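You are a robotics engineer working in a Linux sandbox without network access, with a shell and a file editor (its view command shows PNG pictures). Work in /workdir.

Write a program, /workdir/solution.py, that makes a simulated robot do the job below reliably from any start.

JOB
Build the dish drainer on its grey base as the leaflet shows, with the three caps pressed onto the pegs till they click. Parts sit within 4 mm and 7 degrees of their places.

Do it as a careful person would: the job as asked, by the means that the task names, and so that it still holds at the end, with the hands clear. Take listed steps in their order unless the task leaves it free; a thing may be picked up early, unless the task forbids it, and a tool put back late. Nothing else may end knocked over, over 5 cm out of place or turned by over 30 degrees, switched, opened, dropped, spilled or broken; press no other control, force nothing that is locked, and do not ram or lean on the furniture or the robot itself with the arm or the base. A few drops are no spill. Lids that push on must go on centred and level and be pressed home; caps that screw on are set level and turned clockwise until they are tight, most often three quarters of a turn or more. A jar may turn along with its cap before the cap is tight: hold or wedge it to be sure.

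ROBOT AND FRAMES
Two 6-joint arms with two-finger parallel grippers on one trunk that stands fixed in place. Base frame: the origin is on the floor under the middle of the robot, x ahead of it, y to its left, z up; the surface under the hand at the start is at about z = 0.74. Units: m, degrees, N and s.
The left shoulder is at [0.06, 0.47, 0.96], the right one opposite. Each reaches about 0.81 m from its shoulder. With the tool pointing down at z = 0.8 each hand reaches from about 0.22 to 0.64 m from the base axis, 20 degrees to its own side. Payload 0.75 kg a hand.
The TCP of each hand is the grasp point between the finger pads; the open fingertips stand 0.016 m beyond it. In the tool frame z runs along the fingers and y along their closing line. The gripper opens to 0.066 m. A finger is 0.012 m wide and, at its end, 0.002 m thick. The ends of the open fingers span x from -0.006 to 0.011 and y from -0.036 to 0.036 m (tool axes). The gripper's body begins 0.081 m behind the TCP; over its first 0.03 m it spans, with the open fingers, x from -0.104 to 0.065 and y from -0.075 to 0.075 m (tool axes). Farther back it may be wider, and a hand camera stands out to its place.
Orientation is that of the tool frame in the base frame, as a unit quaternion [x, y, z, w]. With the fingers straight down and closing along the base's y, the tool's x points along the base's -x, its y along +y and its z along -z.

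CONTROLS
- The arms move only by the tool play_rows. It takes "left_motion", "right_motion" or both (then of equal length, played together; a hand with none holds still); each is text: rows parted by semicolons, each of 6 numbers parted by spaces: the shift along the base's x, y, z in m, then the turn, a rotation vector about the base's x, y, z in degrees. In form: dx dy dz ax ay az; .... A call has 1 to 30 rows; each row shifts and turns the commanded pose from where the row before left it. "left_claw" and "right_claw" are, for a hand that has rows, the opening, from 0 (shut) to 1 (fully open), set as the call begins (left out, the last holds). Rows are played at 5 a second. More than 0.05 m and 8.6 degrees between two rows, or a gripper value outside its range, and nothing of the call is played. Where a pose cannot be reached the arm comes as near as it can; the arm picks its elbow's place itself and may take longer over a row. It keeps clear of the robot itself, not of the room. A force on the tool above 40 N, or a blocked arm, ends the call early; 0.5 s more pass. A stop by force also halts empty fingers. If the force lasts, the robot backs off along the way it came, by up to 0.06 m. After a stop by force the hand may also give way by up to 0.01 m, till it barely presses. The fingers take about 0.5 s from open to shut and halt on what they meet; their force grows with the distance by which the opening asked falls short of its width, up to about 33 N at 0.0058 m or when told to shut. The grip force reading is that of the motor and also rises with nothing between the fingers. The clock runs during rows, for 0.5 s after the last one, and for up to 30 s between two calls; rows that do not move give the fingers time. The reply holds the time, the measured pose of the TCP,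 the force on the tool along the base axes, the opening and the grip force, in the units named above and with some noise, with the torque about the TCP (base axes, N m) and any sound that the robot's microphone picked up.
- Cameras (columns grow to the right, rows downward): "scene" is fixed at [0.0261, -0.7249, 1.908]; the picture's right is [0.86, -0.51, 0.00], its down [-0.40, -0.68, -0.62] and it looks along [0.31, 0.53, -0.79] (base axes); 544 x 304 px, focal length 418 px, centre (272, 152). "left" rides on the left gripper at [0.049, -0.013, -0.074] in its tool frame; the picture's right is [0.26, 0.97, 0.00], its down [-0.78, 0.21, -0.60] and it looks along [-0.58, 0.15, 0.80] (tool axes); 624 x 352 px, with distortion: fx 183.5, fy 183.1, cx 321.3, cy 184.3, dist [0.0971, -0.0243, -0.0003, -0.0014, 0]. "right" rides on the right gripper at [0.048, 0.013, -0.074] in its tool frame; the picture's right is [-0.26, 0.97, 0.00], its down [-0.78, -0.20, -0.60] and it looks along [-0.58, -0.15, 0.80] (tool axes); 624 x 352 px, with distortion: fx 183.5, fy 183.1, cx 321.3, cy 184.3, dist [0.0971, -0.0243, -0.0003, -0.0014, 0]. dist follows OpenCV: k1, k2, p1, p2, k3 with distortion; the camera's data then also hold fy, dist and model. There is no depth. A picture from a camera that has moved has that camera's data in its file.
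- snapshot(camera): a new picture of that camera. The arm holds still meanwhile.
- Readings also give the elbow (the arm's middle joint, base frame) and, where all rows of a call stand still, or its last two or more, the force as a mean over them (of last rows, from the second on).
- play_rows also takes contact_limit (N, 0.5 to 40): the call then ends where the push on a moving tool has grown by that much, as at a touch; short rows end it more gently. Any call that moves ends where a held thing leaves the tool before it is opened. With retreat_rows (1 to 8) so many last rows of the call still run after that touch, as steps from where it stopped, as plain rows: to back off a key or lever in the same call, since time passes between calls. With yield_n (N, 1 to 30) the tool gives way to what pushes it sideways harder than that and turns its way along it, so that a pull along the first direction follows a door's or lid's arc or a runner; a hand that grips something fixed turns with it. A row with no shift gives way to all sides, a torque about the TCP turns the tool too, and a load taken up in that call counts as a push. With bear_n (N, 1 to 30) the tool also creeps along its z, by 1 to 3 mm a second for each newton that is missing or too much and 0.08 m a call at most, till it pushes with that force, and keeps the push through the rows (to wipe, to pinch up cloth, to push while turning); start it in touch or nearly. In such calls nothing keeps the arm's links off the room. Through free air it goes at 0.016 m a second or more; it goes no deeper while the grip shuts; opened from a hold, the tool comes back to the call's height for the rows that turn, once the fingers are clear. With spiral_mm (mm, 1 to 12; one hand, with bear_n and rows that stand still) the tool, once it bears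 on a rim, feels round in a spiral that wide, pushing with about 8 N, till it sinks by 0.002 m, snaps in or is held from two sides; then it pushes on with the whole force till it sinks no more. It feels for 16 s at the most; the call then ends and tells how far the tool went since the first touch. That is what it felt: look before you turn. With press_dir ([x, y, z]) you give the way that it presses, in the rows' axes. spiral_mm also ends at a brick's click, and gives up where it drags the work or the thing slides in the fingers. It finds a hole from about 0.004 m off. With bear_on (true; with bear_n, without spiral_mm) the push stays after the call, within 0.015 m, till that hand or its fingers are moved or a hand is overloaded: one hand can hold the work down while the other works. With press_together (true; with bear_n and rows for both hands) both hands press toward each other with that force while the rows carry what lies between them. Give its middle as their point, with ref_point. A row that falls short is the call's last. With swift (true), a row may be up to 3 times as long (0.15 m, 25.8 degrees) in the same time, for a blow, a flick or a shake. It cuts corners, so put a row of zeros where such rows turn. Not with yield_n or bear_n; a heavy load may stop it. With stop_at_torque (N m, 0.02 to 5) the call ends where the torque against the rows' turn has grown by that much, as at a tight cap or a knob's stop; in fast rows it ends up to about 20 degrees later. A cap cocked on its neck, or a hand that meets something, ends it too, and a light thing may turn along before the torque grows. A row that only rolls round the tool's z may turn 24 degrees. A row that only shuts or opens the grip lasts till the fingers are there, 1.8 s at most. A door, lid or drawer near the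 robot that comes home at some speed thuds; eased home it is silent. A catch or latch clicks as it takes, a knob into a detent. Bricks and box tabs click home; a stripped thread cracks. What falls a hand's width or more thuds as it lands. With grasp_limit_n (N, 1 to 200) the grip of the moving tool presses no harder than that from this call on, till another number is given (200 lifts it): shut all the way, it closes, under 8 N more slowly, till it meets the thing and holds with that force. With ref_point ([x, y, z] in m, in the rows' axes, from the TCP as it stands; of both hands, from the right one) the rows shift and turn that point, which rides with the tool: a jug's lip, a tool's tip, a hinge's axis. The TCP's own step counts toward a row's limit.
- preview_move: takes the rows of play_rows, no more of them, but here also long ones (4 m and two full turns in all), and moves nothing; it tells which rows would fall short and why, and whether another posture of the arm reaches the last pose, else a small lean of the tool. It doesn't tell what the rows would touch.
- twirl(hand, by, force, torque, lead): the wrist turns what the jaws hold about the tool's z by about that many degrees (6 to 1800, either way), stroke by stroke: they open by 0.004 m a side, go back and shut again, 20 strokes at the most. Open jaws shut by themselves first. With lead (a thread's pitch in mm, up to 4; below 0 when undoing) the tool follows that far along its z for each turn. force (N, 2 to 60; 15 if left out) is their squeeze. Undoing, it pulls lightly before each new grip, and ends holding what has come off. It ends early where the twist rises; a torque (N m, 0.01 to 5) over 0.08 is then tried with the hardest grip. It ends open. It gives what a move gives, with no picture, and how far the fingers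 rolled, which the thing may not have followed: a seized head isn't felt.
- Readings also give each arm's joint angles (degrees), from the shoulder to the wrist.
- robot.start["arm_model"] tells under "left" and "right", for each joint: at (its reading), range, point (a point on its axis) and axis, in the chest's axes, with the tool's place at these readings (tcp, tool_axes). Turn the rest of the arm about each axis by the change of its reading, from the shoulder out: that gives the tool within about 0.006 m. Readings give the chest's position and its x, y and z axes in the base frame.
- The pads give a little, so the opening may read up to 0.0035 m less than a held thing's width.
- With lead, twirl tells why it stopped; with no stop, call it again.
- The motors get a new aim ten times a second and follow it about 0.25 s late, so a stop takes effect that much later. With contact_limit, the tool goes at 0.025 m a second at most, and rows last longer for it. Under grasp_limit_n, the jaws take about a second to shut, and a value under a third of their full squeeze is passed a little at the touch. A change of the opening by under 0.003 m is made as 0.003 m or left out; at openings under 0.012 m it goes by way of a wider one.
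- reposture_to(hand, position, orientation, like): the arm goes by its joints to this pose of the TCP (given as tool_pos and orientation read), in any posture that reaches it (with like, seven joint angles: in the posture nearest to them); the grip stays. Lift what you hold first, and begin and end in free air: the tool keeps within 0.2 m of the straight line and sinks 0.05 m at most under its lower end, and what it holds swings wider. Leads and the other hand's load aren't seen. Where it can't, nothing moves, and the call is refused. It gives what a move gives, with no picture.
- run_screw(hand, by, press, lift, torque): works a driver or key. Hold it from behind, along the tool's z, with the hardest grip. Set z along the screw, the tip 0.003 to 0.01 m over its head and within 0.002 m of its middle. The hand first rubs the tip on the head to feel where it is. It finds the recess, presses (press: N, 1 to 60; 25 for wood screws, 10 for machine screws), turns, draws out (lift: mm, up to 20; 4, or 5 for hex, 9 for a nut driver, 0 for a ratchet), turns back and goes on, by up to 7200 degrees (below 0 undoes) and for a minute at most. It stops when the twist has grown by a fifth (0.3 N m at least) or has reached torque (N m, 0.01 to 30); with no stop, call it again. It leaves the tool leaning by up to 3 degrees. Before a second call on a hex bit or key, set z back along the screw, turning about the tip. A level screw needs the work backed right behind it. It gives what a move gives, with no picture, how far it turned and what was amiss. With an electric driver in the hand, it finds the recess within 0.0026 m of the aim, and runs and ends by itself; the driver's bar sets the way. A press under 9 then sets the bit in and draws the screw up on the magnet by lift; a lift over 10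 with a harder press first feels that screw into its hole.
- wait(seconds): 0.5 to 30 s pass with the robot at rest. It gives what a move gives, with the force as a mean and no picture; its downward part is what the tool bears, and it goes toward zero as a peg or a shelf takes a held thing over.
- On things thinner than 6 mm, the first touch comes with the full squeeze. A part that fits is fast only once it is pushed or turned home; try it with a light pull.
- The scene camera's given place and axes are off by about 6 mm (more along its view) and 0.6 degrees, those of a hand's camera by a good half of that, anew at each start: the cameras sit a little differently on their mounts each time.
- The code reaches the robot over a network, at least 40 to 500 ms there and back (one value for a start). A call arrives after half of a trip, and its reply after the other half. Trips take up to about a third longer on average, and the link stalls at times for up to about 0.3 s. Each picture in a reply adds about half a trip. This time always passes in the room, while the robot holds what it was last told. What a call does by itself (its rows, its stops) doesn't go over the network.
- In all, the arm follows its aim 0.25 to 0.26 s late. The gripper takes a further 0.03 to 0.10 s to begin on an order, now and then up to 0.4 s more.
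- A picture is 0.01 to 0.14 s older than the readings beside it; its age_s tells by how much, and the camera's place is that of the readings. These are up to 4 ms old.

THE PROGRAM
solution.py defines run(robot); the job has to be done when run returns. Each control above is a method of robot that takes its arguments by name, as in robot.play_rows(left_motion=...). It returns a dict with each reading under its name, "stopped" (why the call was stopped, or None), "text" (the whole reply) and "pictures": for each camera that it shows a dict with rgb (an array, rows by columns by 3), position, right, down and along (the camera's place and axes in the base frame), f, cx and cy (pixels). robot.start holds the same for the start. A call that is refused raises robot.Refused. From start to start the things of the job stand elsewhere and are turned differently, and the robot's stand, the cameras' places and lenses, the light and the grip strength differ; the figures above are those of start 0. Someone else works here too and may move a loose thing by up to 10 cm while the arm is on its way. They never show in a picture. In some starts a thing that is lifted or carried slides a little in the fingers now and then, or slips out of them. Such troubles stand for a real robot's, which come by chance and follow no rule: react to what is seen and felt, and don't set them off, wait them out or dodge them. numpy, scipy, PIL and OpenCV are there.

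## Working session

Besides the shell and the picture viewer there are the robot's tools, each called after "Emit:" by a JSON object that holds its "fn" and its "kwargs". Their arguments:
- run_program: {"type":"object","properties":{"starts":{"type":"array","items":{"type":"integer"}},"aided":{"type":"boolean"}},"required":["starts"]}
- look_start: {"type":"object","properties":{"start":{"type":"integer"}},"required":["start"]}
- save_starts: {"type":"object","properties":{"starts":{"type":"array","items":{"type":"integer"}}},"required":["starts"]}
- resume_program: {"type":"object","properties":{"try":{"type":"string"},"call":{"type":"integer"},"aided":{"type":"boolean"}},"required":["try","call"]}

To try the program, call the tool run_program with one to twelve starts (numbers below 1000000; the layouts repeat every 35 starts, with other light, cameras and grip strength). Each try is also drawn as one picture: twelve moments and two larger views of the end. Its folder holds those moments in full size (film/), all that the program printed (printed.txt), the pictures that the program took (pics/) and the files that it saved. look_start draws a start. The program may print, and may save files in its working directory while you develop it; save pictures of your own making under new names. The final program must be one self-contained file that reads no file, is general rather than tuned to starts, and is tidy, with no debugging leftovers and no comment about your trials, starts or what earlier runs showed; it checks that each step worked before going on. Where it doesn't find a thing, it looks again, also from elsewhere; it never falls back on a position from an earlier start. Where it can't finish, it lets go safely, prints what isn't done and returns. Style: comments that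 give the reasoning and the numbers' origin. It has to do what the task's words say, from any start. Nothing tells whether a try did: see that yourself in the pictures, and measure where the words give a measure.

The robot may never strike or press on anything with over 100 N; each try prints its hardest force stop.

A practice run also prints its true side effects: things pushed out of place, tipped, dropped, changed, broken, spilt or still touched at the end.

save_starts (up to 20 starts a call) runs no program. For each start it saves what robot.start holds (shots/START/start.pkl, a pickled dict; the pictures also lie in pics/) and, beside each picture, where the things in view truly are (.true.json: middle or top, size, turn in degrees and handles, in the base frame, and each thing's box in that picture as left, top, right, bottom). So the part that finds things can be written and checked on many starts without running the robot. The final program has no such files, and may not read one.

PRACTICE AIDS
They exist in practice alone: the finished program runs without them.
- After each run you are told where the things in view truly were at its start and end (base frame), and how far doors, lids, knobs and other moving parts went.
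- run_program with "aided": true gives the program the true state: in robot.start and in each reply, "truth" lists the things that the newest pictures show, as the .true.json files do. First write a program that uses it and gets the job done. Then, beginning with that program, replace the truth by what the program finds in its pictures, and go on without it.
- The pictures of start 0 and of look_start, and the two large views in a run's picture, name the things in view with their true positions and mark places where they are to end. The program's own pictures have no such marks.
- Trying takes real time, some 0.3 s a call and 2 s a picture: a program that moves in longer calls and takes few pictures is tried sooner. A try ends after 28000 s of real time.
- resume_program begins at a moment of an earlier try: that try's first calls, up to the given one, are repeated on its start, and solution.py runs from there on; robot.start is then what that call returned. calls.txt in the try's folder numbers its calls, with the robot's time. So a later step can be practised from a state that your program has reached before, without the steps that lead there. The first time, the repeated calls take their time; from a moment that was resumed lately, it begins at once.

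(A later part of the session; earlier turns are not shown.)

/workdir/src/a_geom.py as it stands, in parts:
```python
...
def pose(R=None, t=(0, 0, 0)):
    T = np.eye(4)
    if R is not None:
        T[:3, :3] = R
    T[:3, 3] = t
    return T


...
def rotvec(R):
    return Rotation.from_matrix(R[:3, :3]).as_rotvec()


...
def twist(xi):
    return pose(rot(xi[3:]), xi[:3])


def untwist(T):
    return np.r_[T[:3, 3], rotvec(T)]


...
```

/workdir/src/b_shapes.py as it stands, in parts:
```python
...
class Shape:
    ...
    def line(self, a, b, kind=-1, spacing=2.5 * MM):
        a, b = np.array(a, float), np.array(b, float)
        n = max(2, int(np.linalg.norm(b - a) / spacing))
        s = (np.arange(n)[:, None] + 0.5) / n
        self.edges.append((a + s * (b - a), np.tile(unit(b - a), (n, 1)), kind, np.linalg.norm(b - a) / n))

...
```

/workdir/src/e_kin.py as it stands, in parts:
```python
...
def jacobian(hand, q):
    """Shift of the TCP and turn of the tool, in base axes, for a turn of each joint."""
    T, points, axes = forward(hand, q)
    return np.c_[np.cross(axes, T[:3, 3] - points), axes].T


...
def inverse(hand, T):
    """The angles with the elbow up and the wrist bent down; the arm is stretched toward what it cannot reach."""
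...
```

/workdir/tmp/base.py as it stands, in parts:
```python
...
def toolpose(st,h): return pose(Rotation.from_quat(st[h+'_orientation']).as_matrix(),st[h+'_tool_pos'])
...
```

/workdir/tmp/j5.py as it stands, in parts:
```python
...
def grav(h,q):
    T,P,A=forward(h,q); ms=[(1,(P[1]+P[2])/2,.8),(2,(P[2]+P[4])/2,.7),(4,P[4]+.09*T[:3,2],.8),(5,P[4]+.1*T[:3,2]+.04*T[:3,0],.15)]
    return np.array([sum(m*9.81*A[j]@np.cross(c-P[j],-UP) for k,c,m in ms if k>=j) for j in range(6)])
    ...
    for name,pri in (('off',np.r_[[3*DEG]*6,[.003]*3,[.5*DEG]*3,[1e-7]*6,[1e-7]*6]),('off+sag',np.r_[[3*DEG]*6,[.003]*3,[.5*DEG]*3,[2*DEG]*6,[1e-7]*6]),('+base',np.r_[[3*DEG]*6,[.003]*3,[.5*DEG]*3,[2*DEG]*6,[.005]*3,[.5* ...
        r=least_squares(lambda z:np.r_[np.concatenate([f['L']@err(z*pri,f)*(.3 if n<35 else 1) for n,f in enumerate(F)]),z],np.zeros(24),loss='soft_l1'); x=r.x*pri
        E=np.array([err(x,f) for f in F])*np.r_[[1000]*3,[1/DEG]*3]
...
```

View /workdir/tmp/a.png

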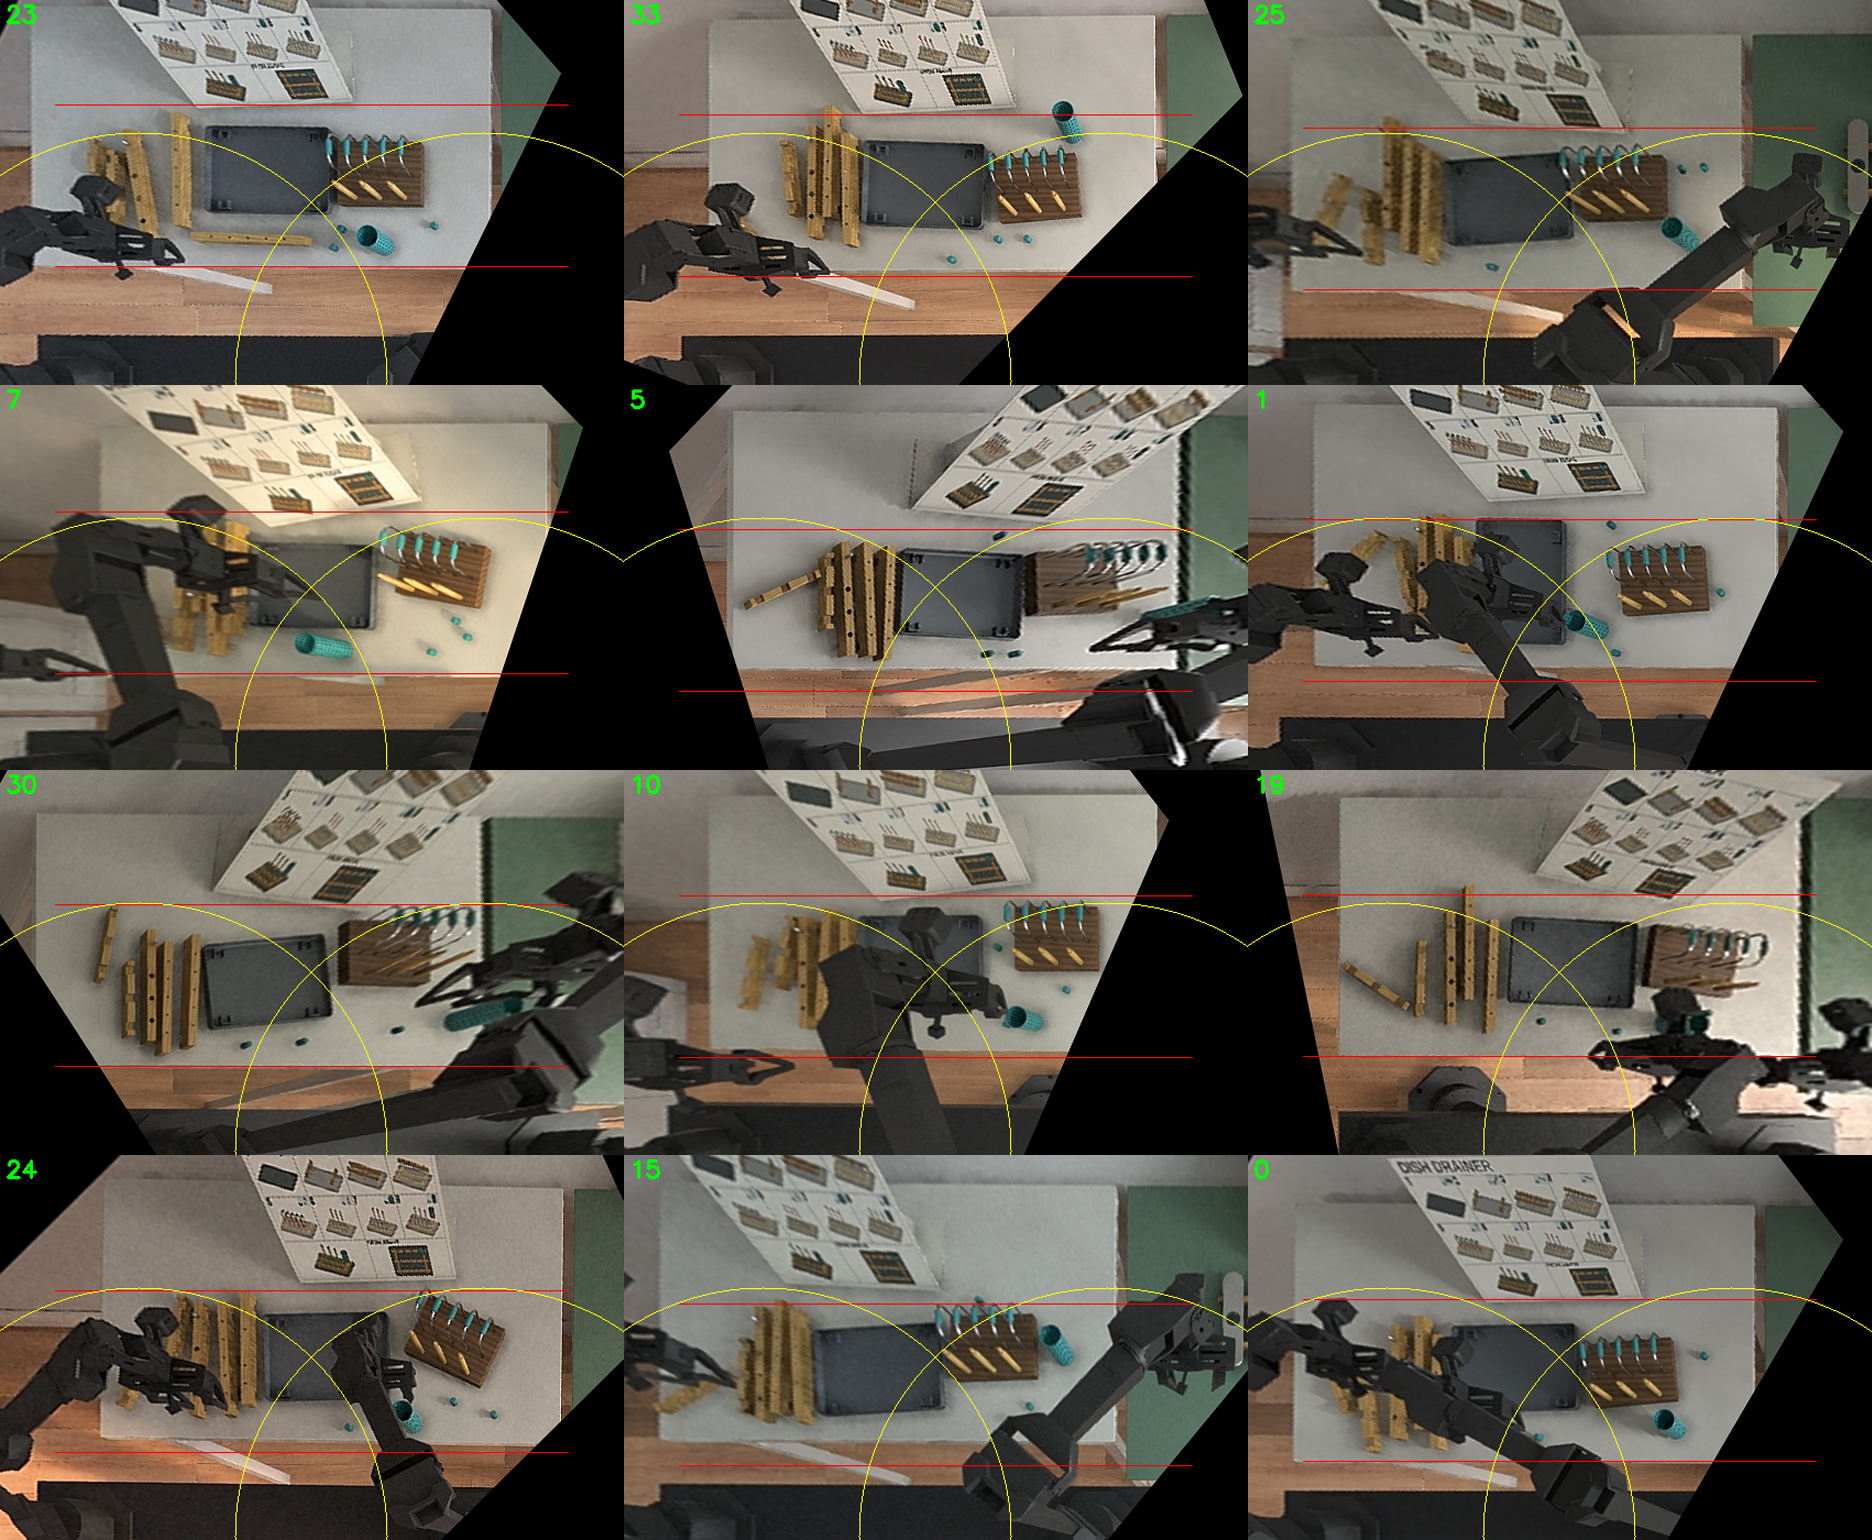

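```bash
cd /workdir; export OMP_NUM_THREADS=1; cat > tmp/j7.py <<'E'
exec(open('/workdir/tmp/j5.py').read().split('for s in (0')[0])
from PIL import Image
im=np.full((1500,1800,3),255,np.uint8)
for si,s in enumerate((0,4,9)):
  L=pickle.load(open(f'runs/007_start{s}/log.pkl','rb')); st=pickle.load(open(f'shots/{s}/start.pkl','rb'))
  for hi,h in enumerate(HANDS):
    G=[];prev=None
    for l in L:
        if l[0]=='go':
            c=pose(l[2][h][1],l[2][h][0])
            if prev is not None and abs(c-prev).max()>1e-9: G.append((c,toolpose(l[1],h),np.r_[l[1][h+'_contact_force'],l[1][h+'_torque']]))
            prev=c
    Q=np.array([inverse(h,g[1]) for g in G]); TAU=np.array([jacobian(h,q).T@g[2] for q,g in zip(Q,G)]); GR=np.array([grav(h,q) for q in Q])
    def lead(x): return np.array([inverse(h,pose(rot(x[3:6])@g[0][:3,:3],g[0][:3,3]+x[:3])) for g in G])-Q
    W=np.array([1,1,1,.5,.5,.5])
    def res(x): return ((lead(x)-TAU*x[6:12]-GR*x[12:18])/DEG*W).ravel()
    r=least_squares(lambda x:np.r_[res(x),x[12:]*.5],np.zeros(18),loss='soft_l1',f_scale=.15); x=r.x; E=lead(x)/DEG
    print(s,h,'cmd off',x[:3]*1000,x[3:6]/DEG,'start rot',rotvec(toolpose(st,h)[:3,:3]@np.diag([-1,1,-1]))/DEG,'deg/Nm',x[6:12]/DEG,'sag',x[12:]/DEG,'rms',res(x).reshape(-1,6).std(0)/W)
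    dq=np.diff(Q,axis=0)
    for j in range(6):
        for k in range(1,len(Q)):
            if abs(dq[k-1,j])<.15*DEG: continue
            X=abs(GR[k,j])/(8,8,4,.5,1,.2)[j] if j else abs(GR[k,1])/8
            cv2.circle(im,(int(300*j+10+X*280),int(250*(2*si+hi)+125-E[k,j]*70)),2,(0,0,255) if dq[k-1,j]>0 else (255,0,0),-1)
        for y in(-1,-.5,0,.5,1): cv2.line(im,(300*j+10,int(250*(2*si+hi)+125-y*70)),(300*j+290,int(250*(2*si+hi)+125-y*70)),(200,200,200) if y else (0,0,0))
cv2.imwrite('tmp/a.png',im)
E
python tmp/j7.py
```

```text
0 left cmd off [-2.73  3.73  4.61] [-0.39  0.72 -0.39] start rot [ 0.69  0.92 -0.23] deg/Nm [-0.43 -0.22 -0.18  0.41  0.04 -5.57] sag [-0.   -0.14  0.03  3.16  2.7  -0.6 ] rms [0.27 0.5  0.37 0.4  0.4  0.37]
0 right cmd off [ 0.87 -0.71  9.7 ] [0.85 0.62 0.36] start rot [-1.03  0.57  0.34] deg/Nm [-0.34 -0.1  -0.2   0.59  0.08 -5.09] sag [ 0.   -0.09 -0.26 -1.04  2.17 21.12] rms [0.23 0.59 0.46 0.33 0.52 0.37]
4 left cmd off [-6.16  7.07 -0.81] [ 0.11  1.44 -0.68] start rot [ 1.15  0.69 -0.23] deg/Nm [-0.4  -0.12 -0.18  0.9   0.06 -5.49] sag [-0.   -0.1   0.27  6.73  0.46 33.52] rms [0.41 0.56 0.36 0.42 0.47 0.61]
4 right cmd off [1.9  1.11 9.21] [1.12 0.08 0.18] start rot [-0.8   0.8   0.23] deg/Nm [-0.44 -0.13 -0.22  0.81  0.07 -4.73] sag [ 0.   -0.1  -0.31 -1.63  1.62 11.67] rms [0.26 0.58 0.47 0.28 0.42 0.31]
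9 left cmd off [-3.73  4.55  4.51] [-0.3   1.27 -0.37] start rot [ 1.15  0.92 -0.34] deg/Nm [-0.49 -0.11 -0.19  0.89  0.11 -5.43] sag [-0.   -0.11  0.09  6.67  1.25 26.74] rms [0.37 0.53 0.56 0.46 0.57 0.54]
9 right cmd off [0.94 0.9  6.74] [1.02 0.24 0.41] start rot [-0.8   0.92  0.23] deg/Nm [-0.4  -0.08 -0.2   0.67  0.05 -4.67] sag [ 0.   -0.06 -0.29 -0.7   1.6   3.32] rms [0.31 0.56 0.43 0.37 0.41 0.43]
```

View /workdir/tmp/a.png

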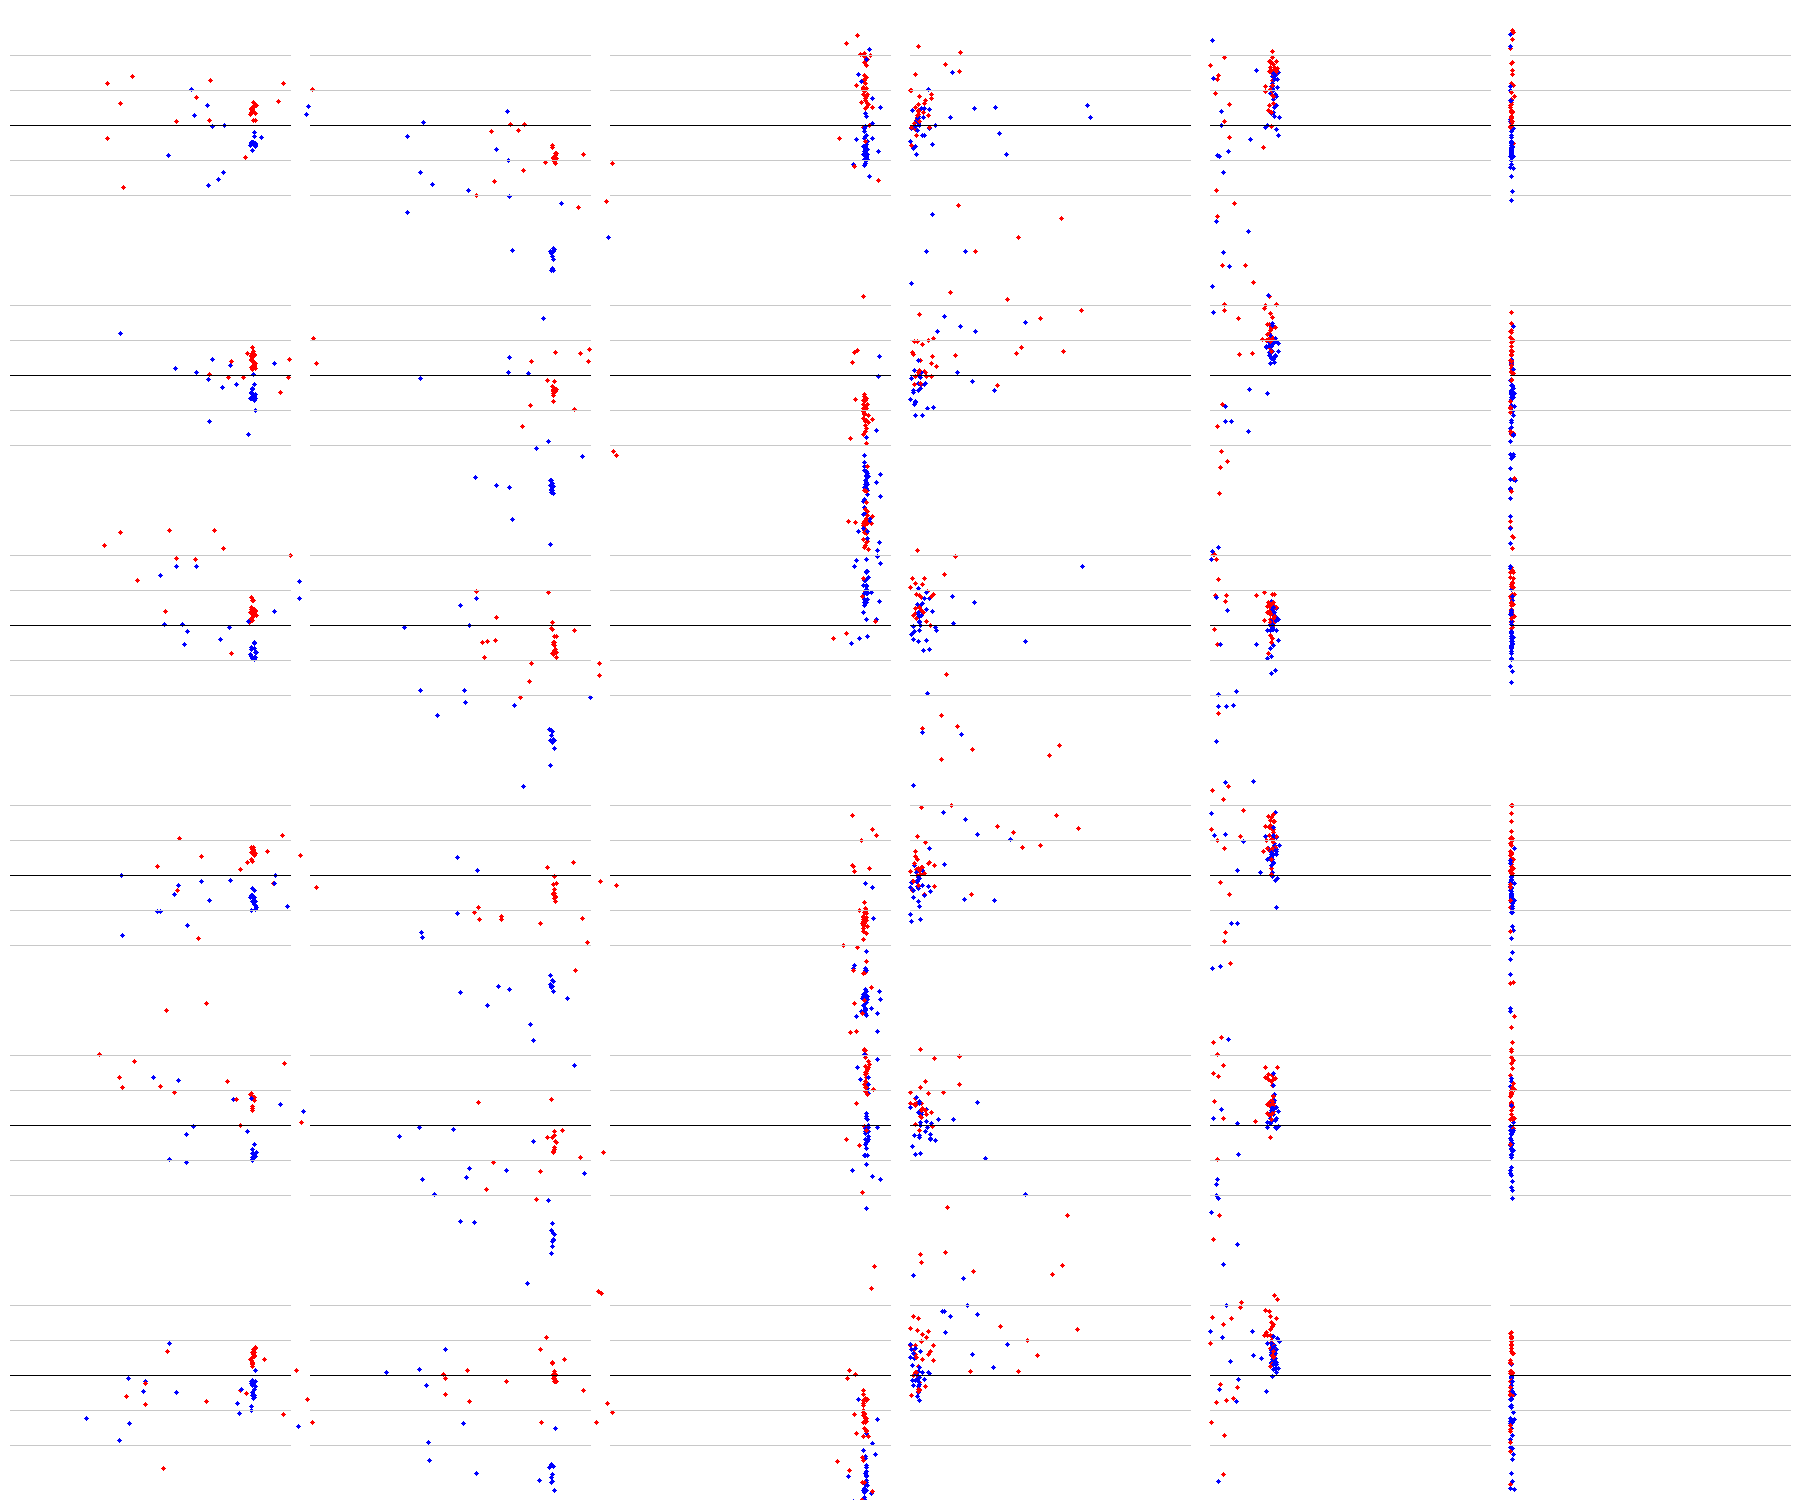

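```bash
cd /workdir; export OMP_NUM_THREADS=1; cat > tmp/j8.py <<'E'
exec(open('/workdir/tmp/j5.py').read().split('for s in (0')[0])
s=9;h='right'
L=pickle.load(open(f'runs/007_start{s}/log.pkl','rb')); st=pickle.load(open(f'shots/{s}/start.pkl','rb'))
G=[];prev=None
R0=toolpose(st,h)[:3,:3]@np.diag([-1,1,-1])
print(st[h+'_tool_pos'],st[h+'_joint angles'])
for l in L:
    if l[0]=='go':
        c=pose(l[2][h][1],l[2][h][0])
        if prev is not None and abs(c-prev).max()>1e-9: G.append((c,toolpose(l[1],h),np.r_[l[1][h+'_contact_force'],l[1][h+'_torque']],prev))
        prev=c
for g in G[:4]+G[-27:]:
    qc=inverse(h,g[0]); q=inverse(h,g[1]); mid=g[0]@twist(untwist(inv(g[0])@g[3])*.1)
    print(' '.join('%4.0f'%v for v in q/DEG),'|',' '.join('%5.2f%s'%(v,'+' if d>0 else '-') for v,d in zip((qc-q)/DEG,qc-inverse(h,mid))),'|',' '.join('%5.2f'%v for v in jacobian(h,q).T@g[2]),'|',' '.join('%4.1f'%v for v in grav(h,q)[1:5]))
E
python tmp/j8.py
```

```text
[0.3565, -0.2175, 1.0595] [40.4, 6.6, 0.0, 81.9, 0.0, 92.7, 40.2]
  27  -16  112    0   85   27 | -0.06- -0.05-  0.58+ -0.31- -0.63- -0.14- |  0.00  0.05 -2.04  0.08 -1.26  0.11 |  3.2  3.7 -0.0 -0.1
  47   17   91    1   53   -1 |  0.19+  0.98+ -1.39- -1.27+ -0.43-  0.57- | -0.10  0.75  3.10  0.00  1.93  0.07 |  6.8  3.9 -0.0  0.2
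  47   20   95    2   44   -1 |  0.19-  0.74+ -0.55+ -1.62+  0.01-  1.29- |  0.31 -1.72 -1.77  0.14 -0.55  0.06 |  6.9  3.7 -0.0  0.2
  47   21   95    2   44   -2 |  0.19-  0.76+ -0.98- -1.60+  0.17+  1.28- |  0.31 -0.79  0.04  0.15  0.26  0.08 |  6.9  3.7 -0.0  0.2
  47   21   96    1   44   -1 |  0.12-  0.20- -0.86+ -1.33+  0.03-  0.86- |  0.61 -0.91 -0.11  0.25  0.26  0.10 |  6.9  3.7 -0.0  0.2
  47   18   90    2   54   -1 |  0.24- -0.90- -1.30- -1.58+  0.15+  1.44- | -0.03  2.05  1.39  0.01  0.17  0.00 |  6.9  3.8 -0.0  0.2
  41    1  114    1   64   -6 |  0.29- -0.80-  0.62+ -1.13- -0.07+  0.75- |  0.19 -0.07 -2.42  0.25 -1.60  0.12 |  4.8  3.4 -0.0 -0.0
  68   40   56   -8   80   64 | -0.38+  0.15+ -0.57-  0.15- -0.20+  0.45+ | -0.40  1.08  3.38  0.08  2.66 -0.10 |  8.6  3.8  0.1  0.0
  40   22   90   23   62  -76 |  0.47- -0.44+ -0.58- -0.75+ -1.04+  0.27- |  0.48  0.95  2.03 -0.14  0.99  0.09 |  7.0  3.6 -0.2  0.0
  11  -11  126   18   71 -107 | -0.11- -1.06-  1.10+ -0.43- -1.93+ -0.59- | -0.15 -0.01 -1.85  0.50 -1.23  0.12 |  3.4  3.4 -0.2 -0.1
  74  -14  131  -14   46   40 |  0.31+  0.83+ -0.85- -0.87-  0.11+  1.51+ | -0.55  0.70  2.56 -0.03  1.22 -0.04 |  3.3  3.6  0.1  0.2
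  32   -7  131   31   38  -60 |  0.60-  0.22+ -0.70- -1.28+ -1.16+  1.31- |  0.27  0.47  2.44 -0.28  1.11  0.03 |  3.9  3.4 -0.2  0.2
  53   -8  125  -13   52   50 |  0.21+  1.18+ -1.59- -0.34-  0.64+  0.66+ | -0.26  0.44  1.97  0.00  0.96 -0.09 |  3.9  3.5  0.1  0.1
  12   -6  128   32   62 -102 |  0.28-  0.22+ -0.36- -0.07+ -1.84+ -0.27- |  0.60  0.68  2.61 -0.48  1.14  0.05 |  3.8  3.3 -0.3 -0.1
  26   -3  117   17   57  -56 |  0.93+  0.36+ -0.24- -1.13- -1.61+  1.26+ | -0.08  0.49  2.44 -0.42  1.30 -0.09 |  4.5  3.6 -0.1  0.1
  51   24   77    1   75   -2 |  0.60+  0.63+ -1.80- -0.92-  0.44+  1.11+ | -0.09  1.11  3.15 -0.09  1.99 -0.10 |  7.3  3.8 -0.0  0.0
  11  -24  141   19   54  -66 |  0.23-  0.33-  0.46+ -0.42+ -1.63+ -0.11- | -0.30 -0.32 -2.01  0.28 -1.19  0.09 |  2.2  3.5 -0.2  0.1
  57   17   93   -8   59   35 |  0.19+  1.00+ -2.28- -0.44-  0.84+  0.42+ | -0.80  0.67  3.07 -0.15  1.87 -0.09 |  6.6  3.7  0.1  0.1
  37   19   91    2   71  -49 |  0.21- -0.24+  0.33- -1.24- -1.59+  0.11- |  0.23  0.39  2.68  0.10  1.71  0.07 |  6.6  3.6  0.0 -0.1
  63   30   72   -8   77   80 | -0.24+  0.43+ -1.44-  0.18-  0.46+  0.15+ | -0.48  0.55  3.27  0.03  2.40 -0.06 |  7.8  3.7  0.1  0.0
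  31   16   86    1   80  -85 | -0.12- -1.29+  0.62- -0.68- -2.33+ -0.62- |  0.15  1.22  1.79  0.16  0.63  0.12 |  6.5  3.7  0.0 -0.0
  55   39   58    4   81  -36 | -0.01+  0.02+ -0.66- -1.03+ -0.94+  0.52+ |  0.27  1.91  4.03 -0.09  2.77 -0.07 |  8.5  3.8 -0.0 -0.0
  54   15   89   11   71  -59 |  0.01- -1.87-  1.80+ -0.87+ -2.01- -0.15- | -0.44 -0.28 -2.87  0.06 -1.94  0.05 |  6.5  3.7 -0.1  0.0
  55   -3  116   -5   67   85 | -0.80-  0.02- -0.24+  0.52-  0.07+ -0.25+ |  0.32 -0.01 -2.27  0.09 -1.56 -0.05 |  4.4  3.5  0.0 -0.0
  58   35   60    1   85  -19 |  0.39+ -0.24+ -0.47- -1.04+ -0.58+ -0.44- | -0.47  1.32  3.51 -0.22  2.52  0.10 |  8.2  3.8 -0.0 -0.1
  13  -12  132   26   49  -66 |  0.63- -0.69-  0.95+ -0.59+ -1.80+  0.71- | -0.47 -0.43 -2.56  0.31 -1.44  0.05 |  3.4  3.5 -0.2  0.1
  56   -8  127   -1   46    7 |  0.53+  0.76+ -1.34- -1.27-  0.10+  1.52+ | -0.31  0.81  2.73 -0.13  1.27 -0.04 |  3.9  3.5  0.0  0.2
  22   -0  116    3   65  -68 |  1.00-  0.04+ -0.56- -1.10- -1.31+  1.13- |  0.01  0.68  2.57  0.09  1.25  0.13 |  4.6  3.4  0.0 -0.0
  66    8  106  -14   61   70 |  0.04+  0.73+ -1.58-  0.02-  0.51+  0.22+ | -0.75  0.08  2.43 -0.04  1.52 -0.06 |  5.6  3.5  0.1  0.0
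  43   35   61   -3   85   85 | -0.40-  1.43+ -3.31-  0.80+  1.34+  0.02+ |  0.37  1.40  3.63  0.13  2.51 -0.10 |  8.2  3.8 -0.0 -0.0
  27  -17  114    0   83   27 | -0.26-  0.13- -0.42+ -0.41+  0.50+ -0.44- |  0.12  0.00 -2.30  0.12 -1.50  0.10 |  3.1  3.7 -0.0 -0.0
```

```bash
cd /workdir; export OMP_NUM_THREADS=1; python - <<'E'
s=open('tmp/j7.py').read()
s=s.replace("pose(rot(x[3:6])@g[0][:3,:3],","pose(g[0][:3,:3]@rot(x[3:6]),")
s=s.replace("    W=np.array([1,1,1,.5,.5,.5])","    W=np.array([1,1,1,1,1,1]); dq=np.r_[np.zeros((1,6)),np.diff(Q,axis=0)]; S=np.sign(dq); M=(abs(dq)>.15*DEG)*np.where(np.arange(len(Q))<len(Q)-25,.3,abs(dq)>8*DEG)")
s=s.replace("((lead(x)-TAU*x[6:12]-GR*x[12:18])/DEG*W).ravel()","((lead(x)-S*(x[6:12]+abs(GR)*x[18:24]*[0,1,1,0,0,0])-GR*x[12:18])/DEG*M).ravel()").replace('np.zeros(18)','np.zeros(24)').replace("'sag',x[12:]/DEG","'sag',x[12:18]/DEG,'load',x[19:21]/DEG").replace("'deg/Nm'","'band'").replace("    dq=np.diff(Q,axis=0)\n","    dq=np.diff(Q,axis=0)\n")
s=s.replace("'rms',res(x).reshape(-1,6).std(0)/W","'rms',np.sqrt((res(x).reshape(-1,6)**2).sum(0)/(M**2).sum(0))").replace("x[12:]*.5","x[12:]*10")
open('tmp/j7.py','w').write(s)
E
python tmp/j7.py
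```

```text
Traceback (most recent call last):
  File "/workdir/tmp/j7.py", line 15, in <module>
    W=np.array([1,1,1,1,1,1]); dq=np.r_[np.zeros((1,6)),np.diff(Q,axis=0)]; S=np.sign(dq); M=(abs(dq)>.15*DEG)*np.where(np.arange(len(Q))<len(Q)-25,.3,abs(dq)>8*DEG)
                                                                                                               ~~~~~~~~^^^^^^^^^^^^^^^^^^^^^^^^^^^^^^^^^^^^^^^^^^^^^^
ValueError: operands could not be broadcast together with shapes (124,) () (124,6) 
```

View /workdir/tmp/a.png

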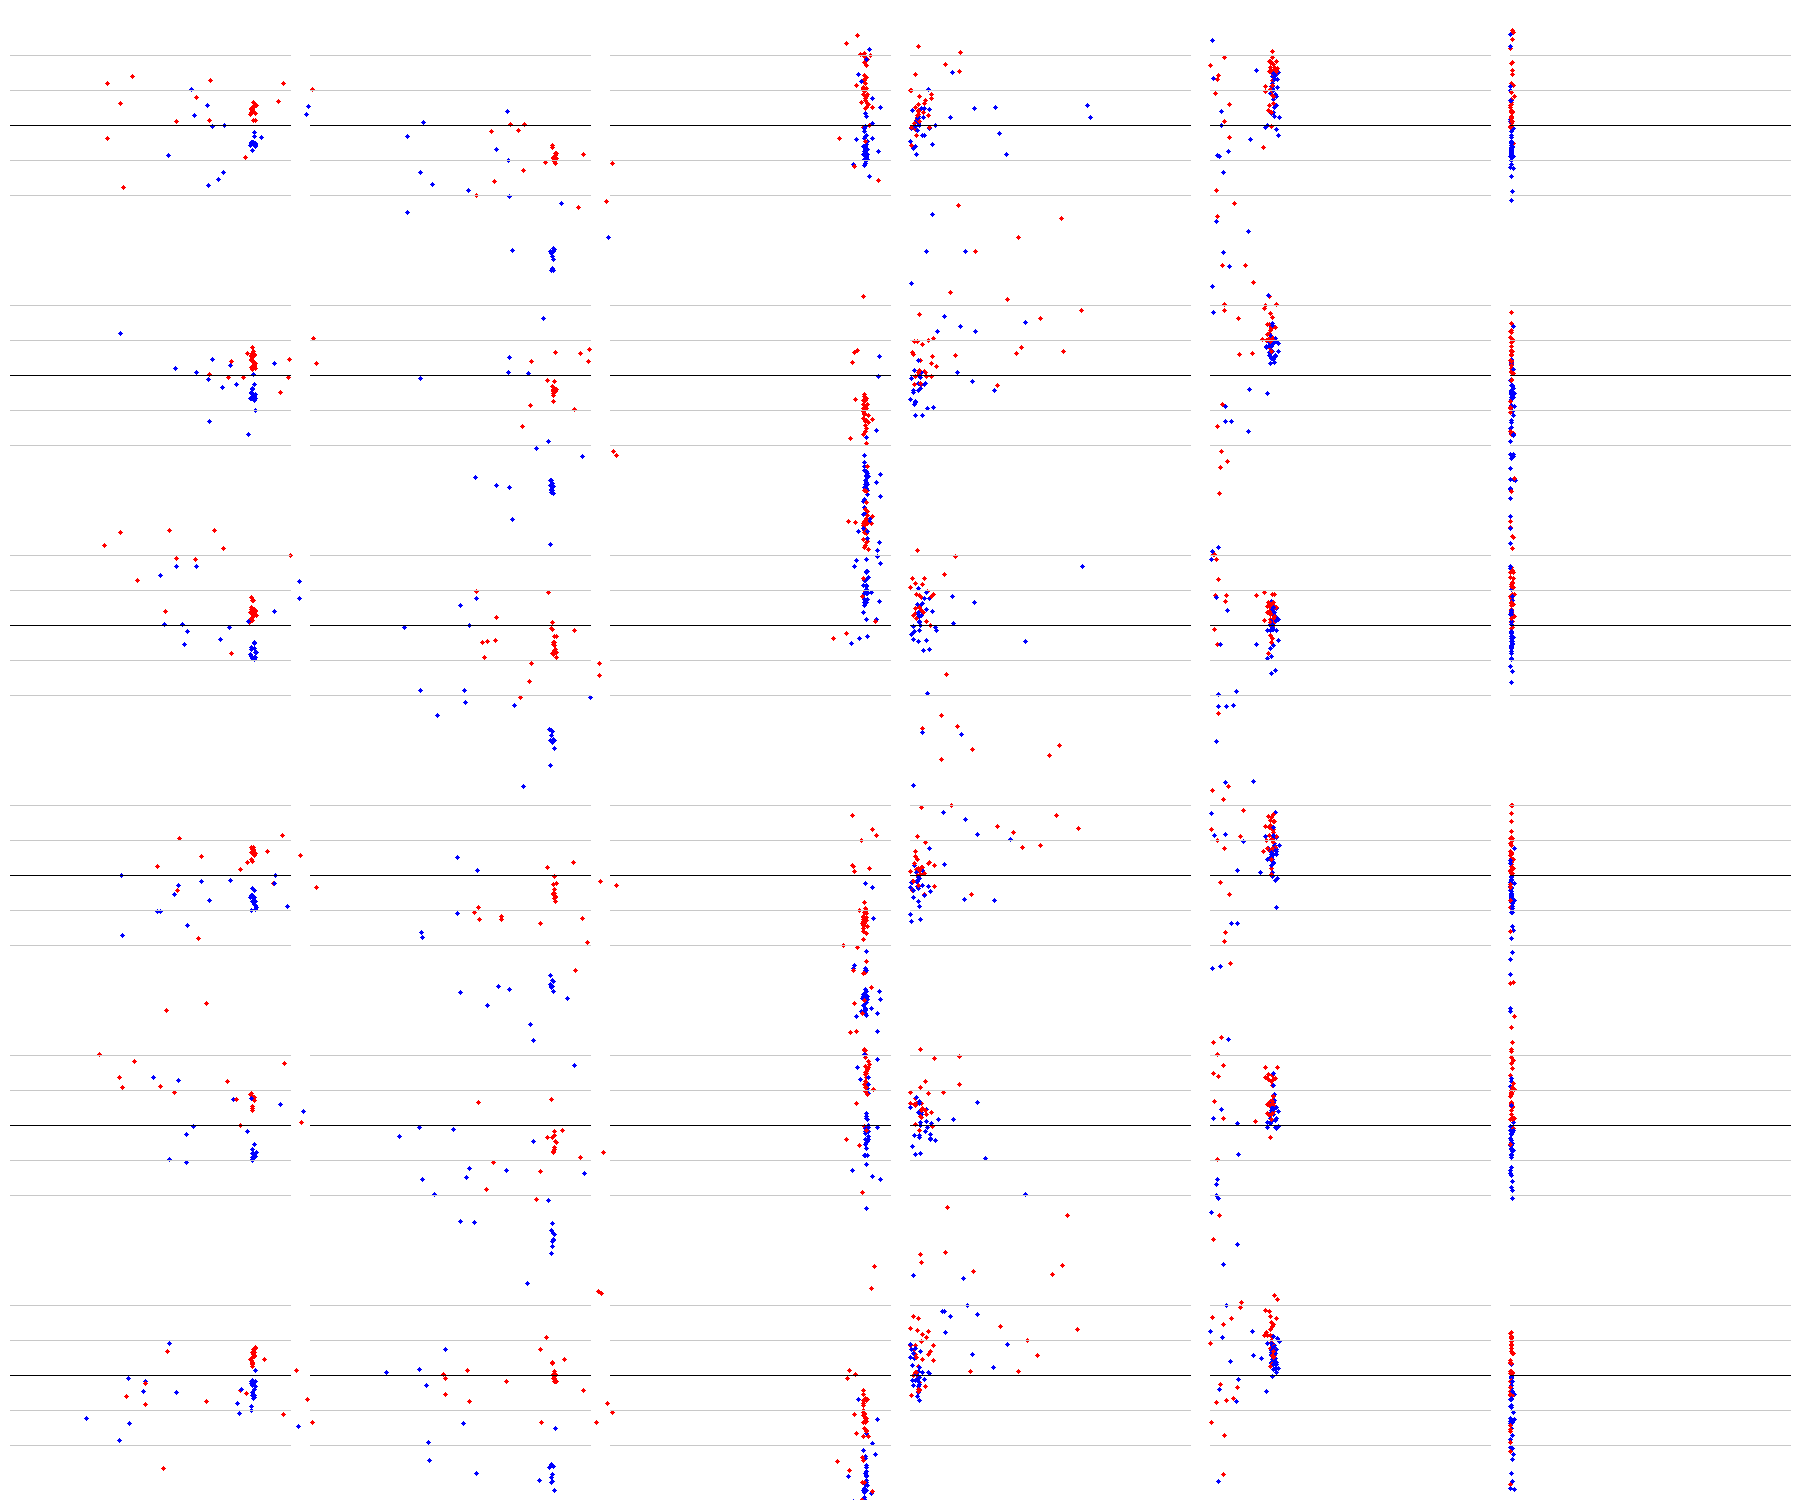

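```bash
cd /workdir; export OMP_NUM_THREADS=1; cat > tmp/j7.py <<'E'
exec(open('/workdir/tmp/j5.py').read().split('for s in (0')[0])
im=np.full((750,1800,3),255,np.uint8)
for si,s in enumerate((0,4,9)):
  L=pickle.load(open(f'runs/007_start{s}/log.pkl','rb')); st=pickle.load(open(f'shots/{s}/start.pkl','rb'))
  for hi,h in enumerate(HANDS):
    G=[];prev=None
    for l in L:
        if l[0]=='go':
            c=pose(l[2][h][1],l[2][h][0])
            if prev is not None and abs(c-prev).max()>1e-9:
                mid=pose(rot(rotvec(prev[:3,:3]@c[:3,:3].T)*.2)@c[:3,:3],.8*c[:3,3]+.2*prev[:3,3])
                G.append((c,toolpose(l[1],h),np.r_[l[1][h+'_contact_force'],l[1][h+'_torque']],inverse(h,c)-inverse(h,mid)))
            prev=c
    Q=np.array([inverse(h,g[1]) for g in G]); GR=np.array([grav(h,q) for q in Q]); dq=np.r_[np.zeros((1,6)),np.diff(Q,axis=0)]
    big=(np.arange(len(Q))>=len(Q)-25)[:,None]; de=np.array([g[3] for g in G]); S=np.sign(np.where(big,de,dq)); M=np.where(big,abs(de)>1.5*DEG,(abs(dq)>.2*DEG)*.3)
    def lead(x): return np.array([inverse(h,pose(g[0][:3,:3]@rot(x[3:6]),g[0][:3,3]+x[:3])) for g in G])-Q
    def res(x): return ((lead(x)-S*(x[6:12]+abs(GR)*x[18:24]*[0,1,1,0,0,0])-GR*x[12:18])/DEG*M).ravel()
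    r=least_squares(lambda x:np.r_[res(x),x[12:]*10],np.zeros(24),loss='soft_l1',f_scale=.1); x=r.x; E=lead(x)/DEG
    print(s,h,'off',x[:3]*1000,x[3:6]/DEG,'start',rotvec(toolpose(st,h)[:3,:3].T@np.diag([-1,1,-1]))/DEG,'band',x[6:12]/DEG,'sag',x[13:17]/DEG,'load',x[19:21]/DEG,'rms',np.sqrt((res(x).reshape(-1,6)**2).sum(0)/(M**2).sum(0)))
    X=np.array([jacobian(h,q)[:3].T@g[2][:3] for q,g in zip(Q,G)]); X=np.c_[X[:,:3],[(jacobian(h,q)[3:].T@g[2][3:])[3:] for q,g in zip(Q,G)]]
    for j in range(6):
        for k in range(1,len(Q)):
            if M[k,j]: cv2.circle(im,(int(300*j+10+abs(GR[k,1])/9*280),int(125+250*si-E[k,j]*70)),2+big[k,0],(0,120*hi,255) if S[k,j]>0 else (255,120*hi,0),-1)
        for y in(-1,-.5,0,.5,1): cv2.line(im,(300*j+10,int(250*si+125-y*70)),(300*j+290,int(250*si+125-y*70)),(200,200,200) if y else (0,0,0))
    Ff=np.array([g[2] for g in G]); JT=np.array([jacobian(h,q).T@f for q,f in zip(Q,Ff)])
    print('   corr F',np.array([np.corrcoef(X[:,j],E[:,j])[0,1] for j in range(6)]),'full',np.array([np.corrcoef(JT[:,j],E[:,j])[0,1] for j in range(6)]),'slope',np.array([np.polyfit(E[:,j],X[:,j],1)[0] for j in range(6)]))
cv2.imwrite('tmp/a.png',im)
E
python tmp/j7.py
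```

```text
0 left off [1.08 0.92 8.42] [ 0.87 -0.75  0.09] start [ 0.69 -0.92 -0.23] band [0.15 0.16 1.59 0.23 0.16 0.41] sag [-0.15 -0.15  0.27  0.45] load [ 0.08 -0.3 ] rms [0.37 0.28 0.27 0.21 0.26 0.31]
   corr F [-0.56 -0.21 -0.84 -0.22 -0.31 -0.74] full [-0.53 -0.25 -0.84  0.23  0.15 -0.74] slope [-0.86 -0.31 -3.64 -0.03 -0.11 -0.1 ]
0 right off [ 0.81 -2.06 10.03] [-1.18 -0.44  0.26] start [-1.03 -0.57  0.34] band [ 0.11  0.21 -0.58  0.17  0.15  0.37] sag [-0.16 -0.15 -0.45  0.53] load [0.08 0.32] rms [0.21 0.19 0.34 0.21 0.28 0.26]
   corr F [-0.52  0.01 -0.9  -0.12 -0.47 -0.77] full [-0.47 -0.02 -0.9   0.21  0.4  -0.77] slope [-0.92  0.02 -3.9  -0.02 -0.17 -0.12]
4 left off [-1.61 -0.16  7.68] [ 1.36 -0.62  0.12] start [ 1.15 -0.69 -0.23] band [0.18 0.37 2.77 0.15 0.17 0.27] sag [-0.13 -0.13  0.21 -1.11] load [ 0.05 -0.59] rms [0.24 0.23 0.38 0.19 0.3  0.24]
   corr F [-0.47 -0.11 -0.86 -0.12 -0.42 -0.63] full [-0.45 -0.15 -0.86  0.45  0.39 -0.63] slope [-0.66 -0.18 -3.72 -0.02 -0.14 -0.08]
4 right off [1.83 0.74 7.13] [-0.8  -0.75 -0.06] start [-0.8  -0.8   0.23] band [0.23 0.18 2.79 0.25 0.18 0.4 ] sag [-0.12 -0.22 -0.78  0.47] load [ 0.08 -0.58] rms [0.15 0.32 0.42 0.24 0.34 0.22]
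   corr F [-0.65 -0.1  -0.81 -0.2  -0.41 -0.62] full [-0.6  -0.14 -0.81  0.27  0.39 -0.62] slope [-1.   -0.16 -3.11 -0.03 -0.14 -0.08]
9 left off [-1.7   0.1   9.97] [ 1.35 -0.64  0.03] start [ 1.15 -0.92 -0.34] band [ 0.27 -0.21  0.93  0.25  0.1   0.41] sag [-0.17 -0.09  0.21 -1.32] load [ 0.14 -0.1 ] rms [0.24 0.13 0.38 0.31 0.31 0.39]
   corr F [-0.63 -0.1  -0.84 -0.08 -0.44 -0.74] full [-0.62 -0.15 -0.84  0.51  0.49 -0.74] slope [-0.9  -0.17 -3.42 -0.01 -0.16 -0.1 ]
9 right off [-0.15  1.47  5.32] [-0.93 -0.69 -0.07] start [-0.8  -0.92  0.23] band [ 0.12 -0.04  2.15  0.1   0.16  0.37] sag [-0.11 -0.23 -0.46  0.03] load [ 0.12 -0.44] rms [0.26 0.31 0.55 0.21 0.36 0.34]
   corr F [-0.57  0.03 -0.84  0.25 -0.45 -0.78] full [-0.5   0.   -0.84  0.31  0.27 -0.78] slope [-0.89  0.06 -3.24  0.03 -0.14 -0.12]
```

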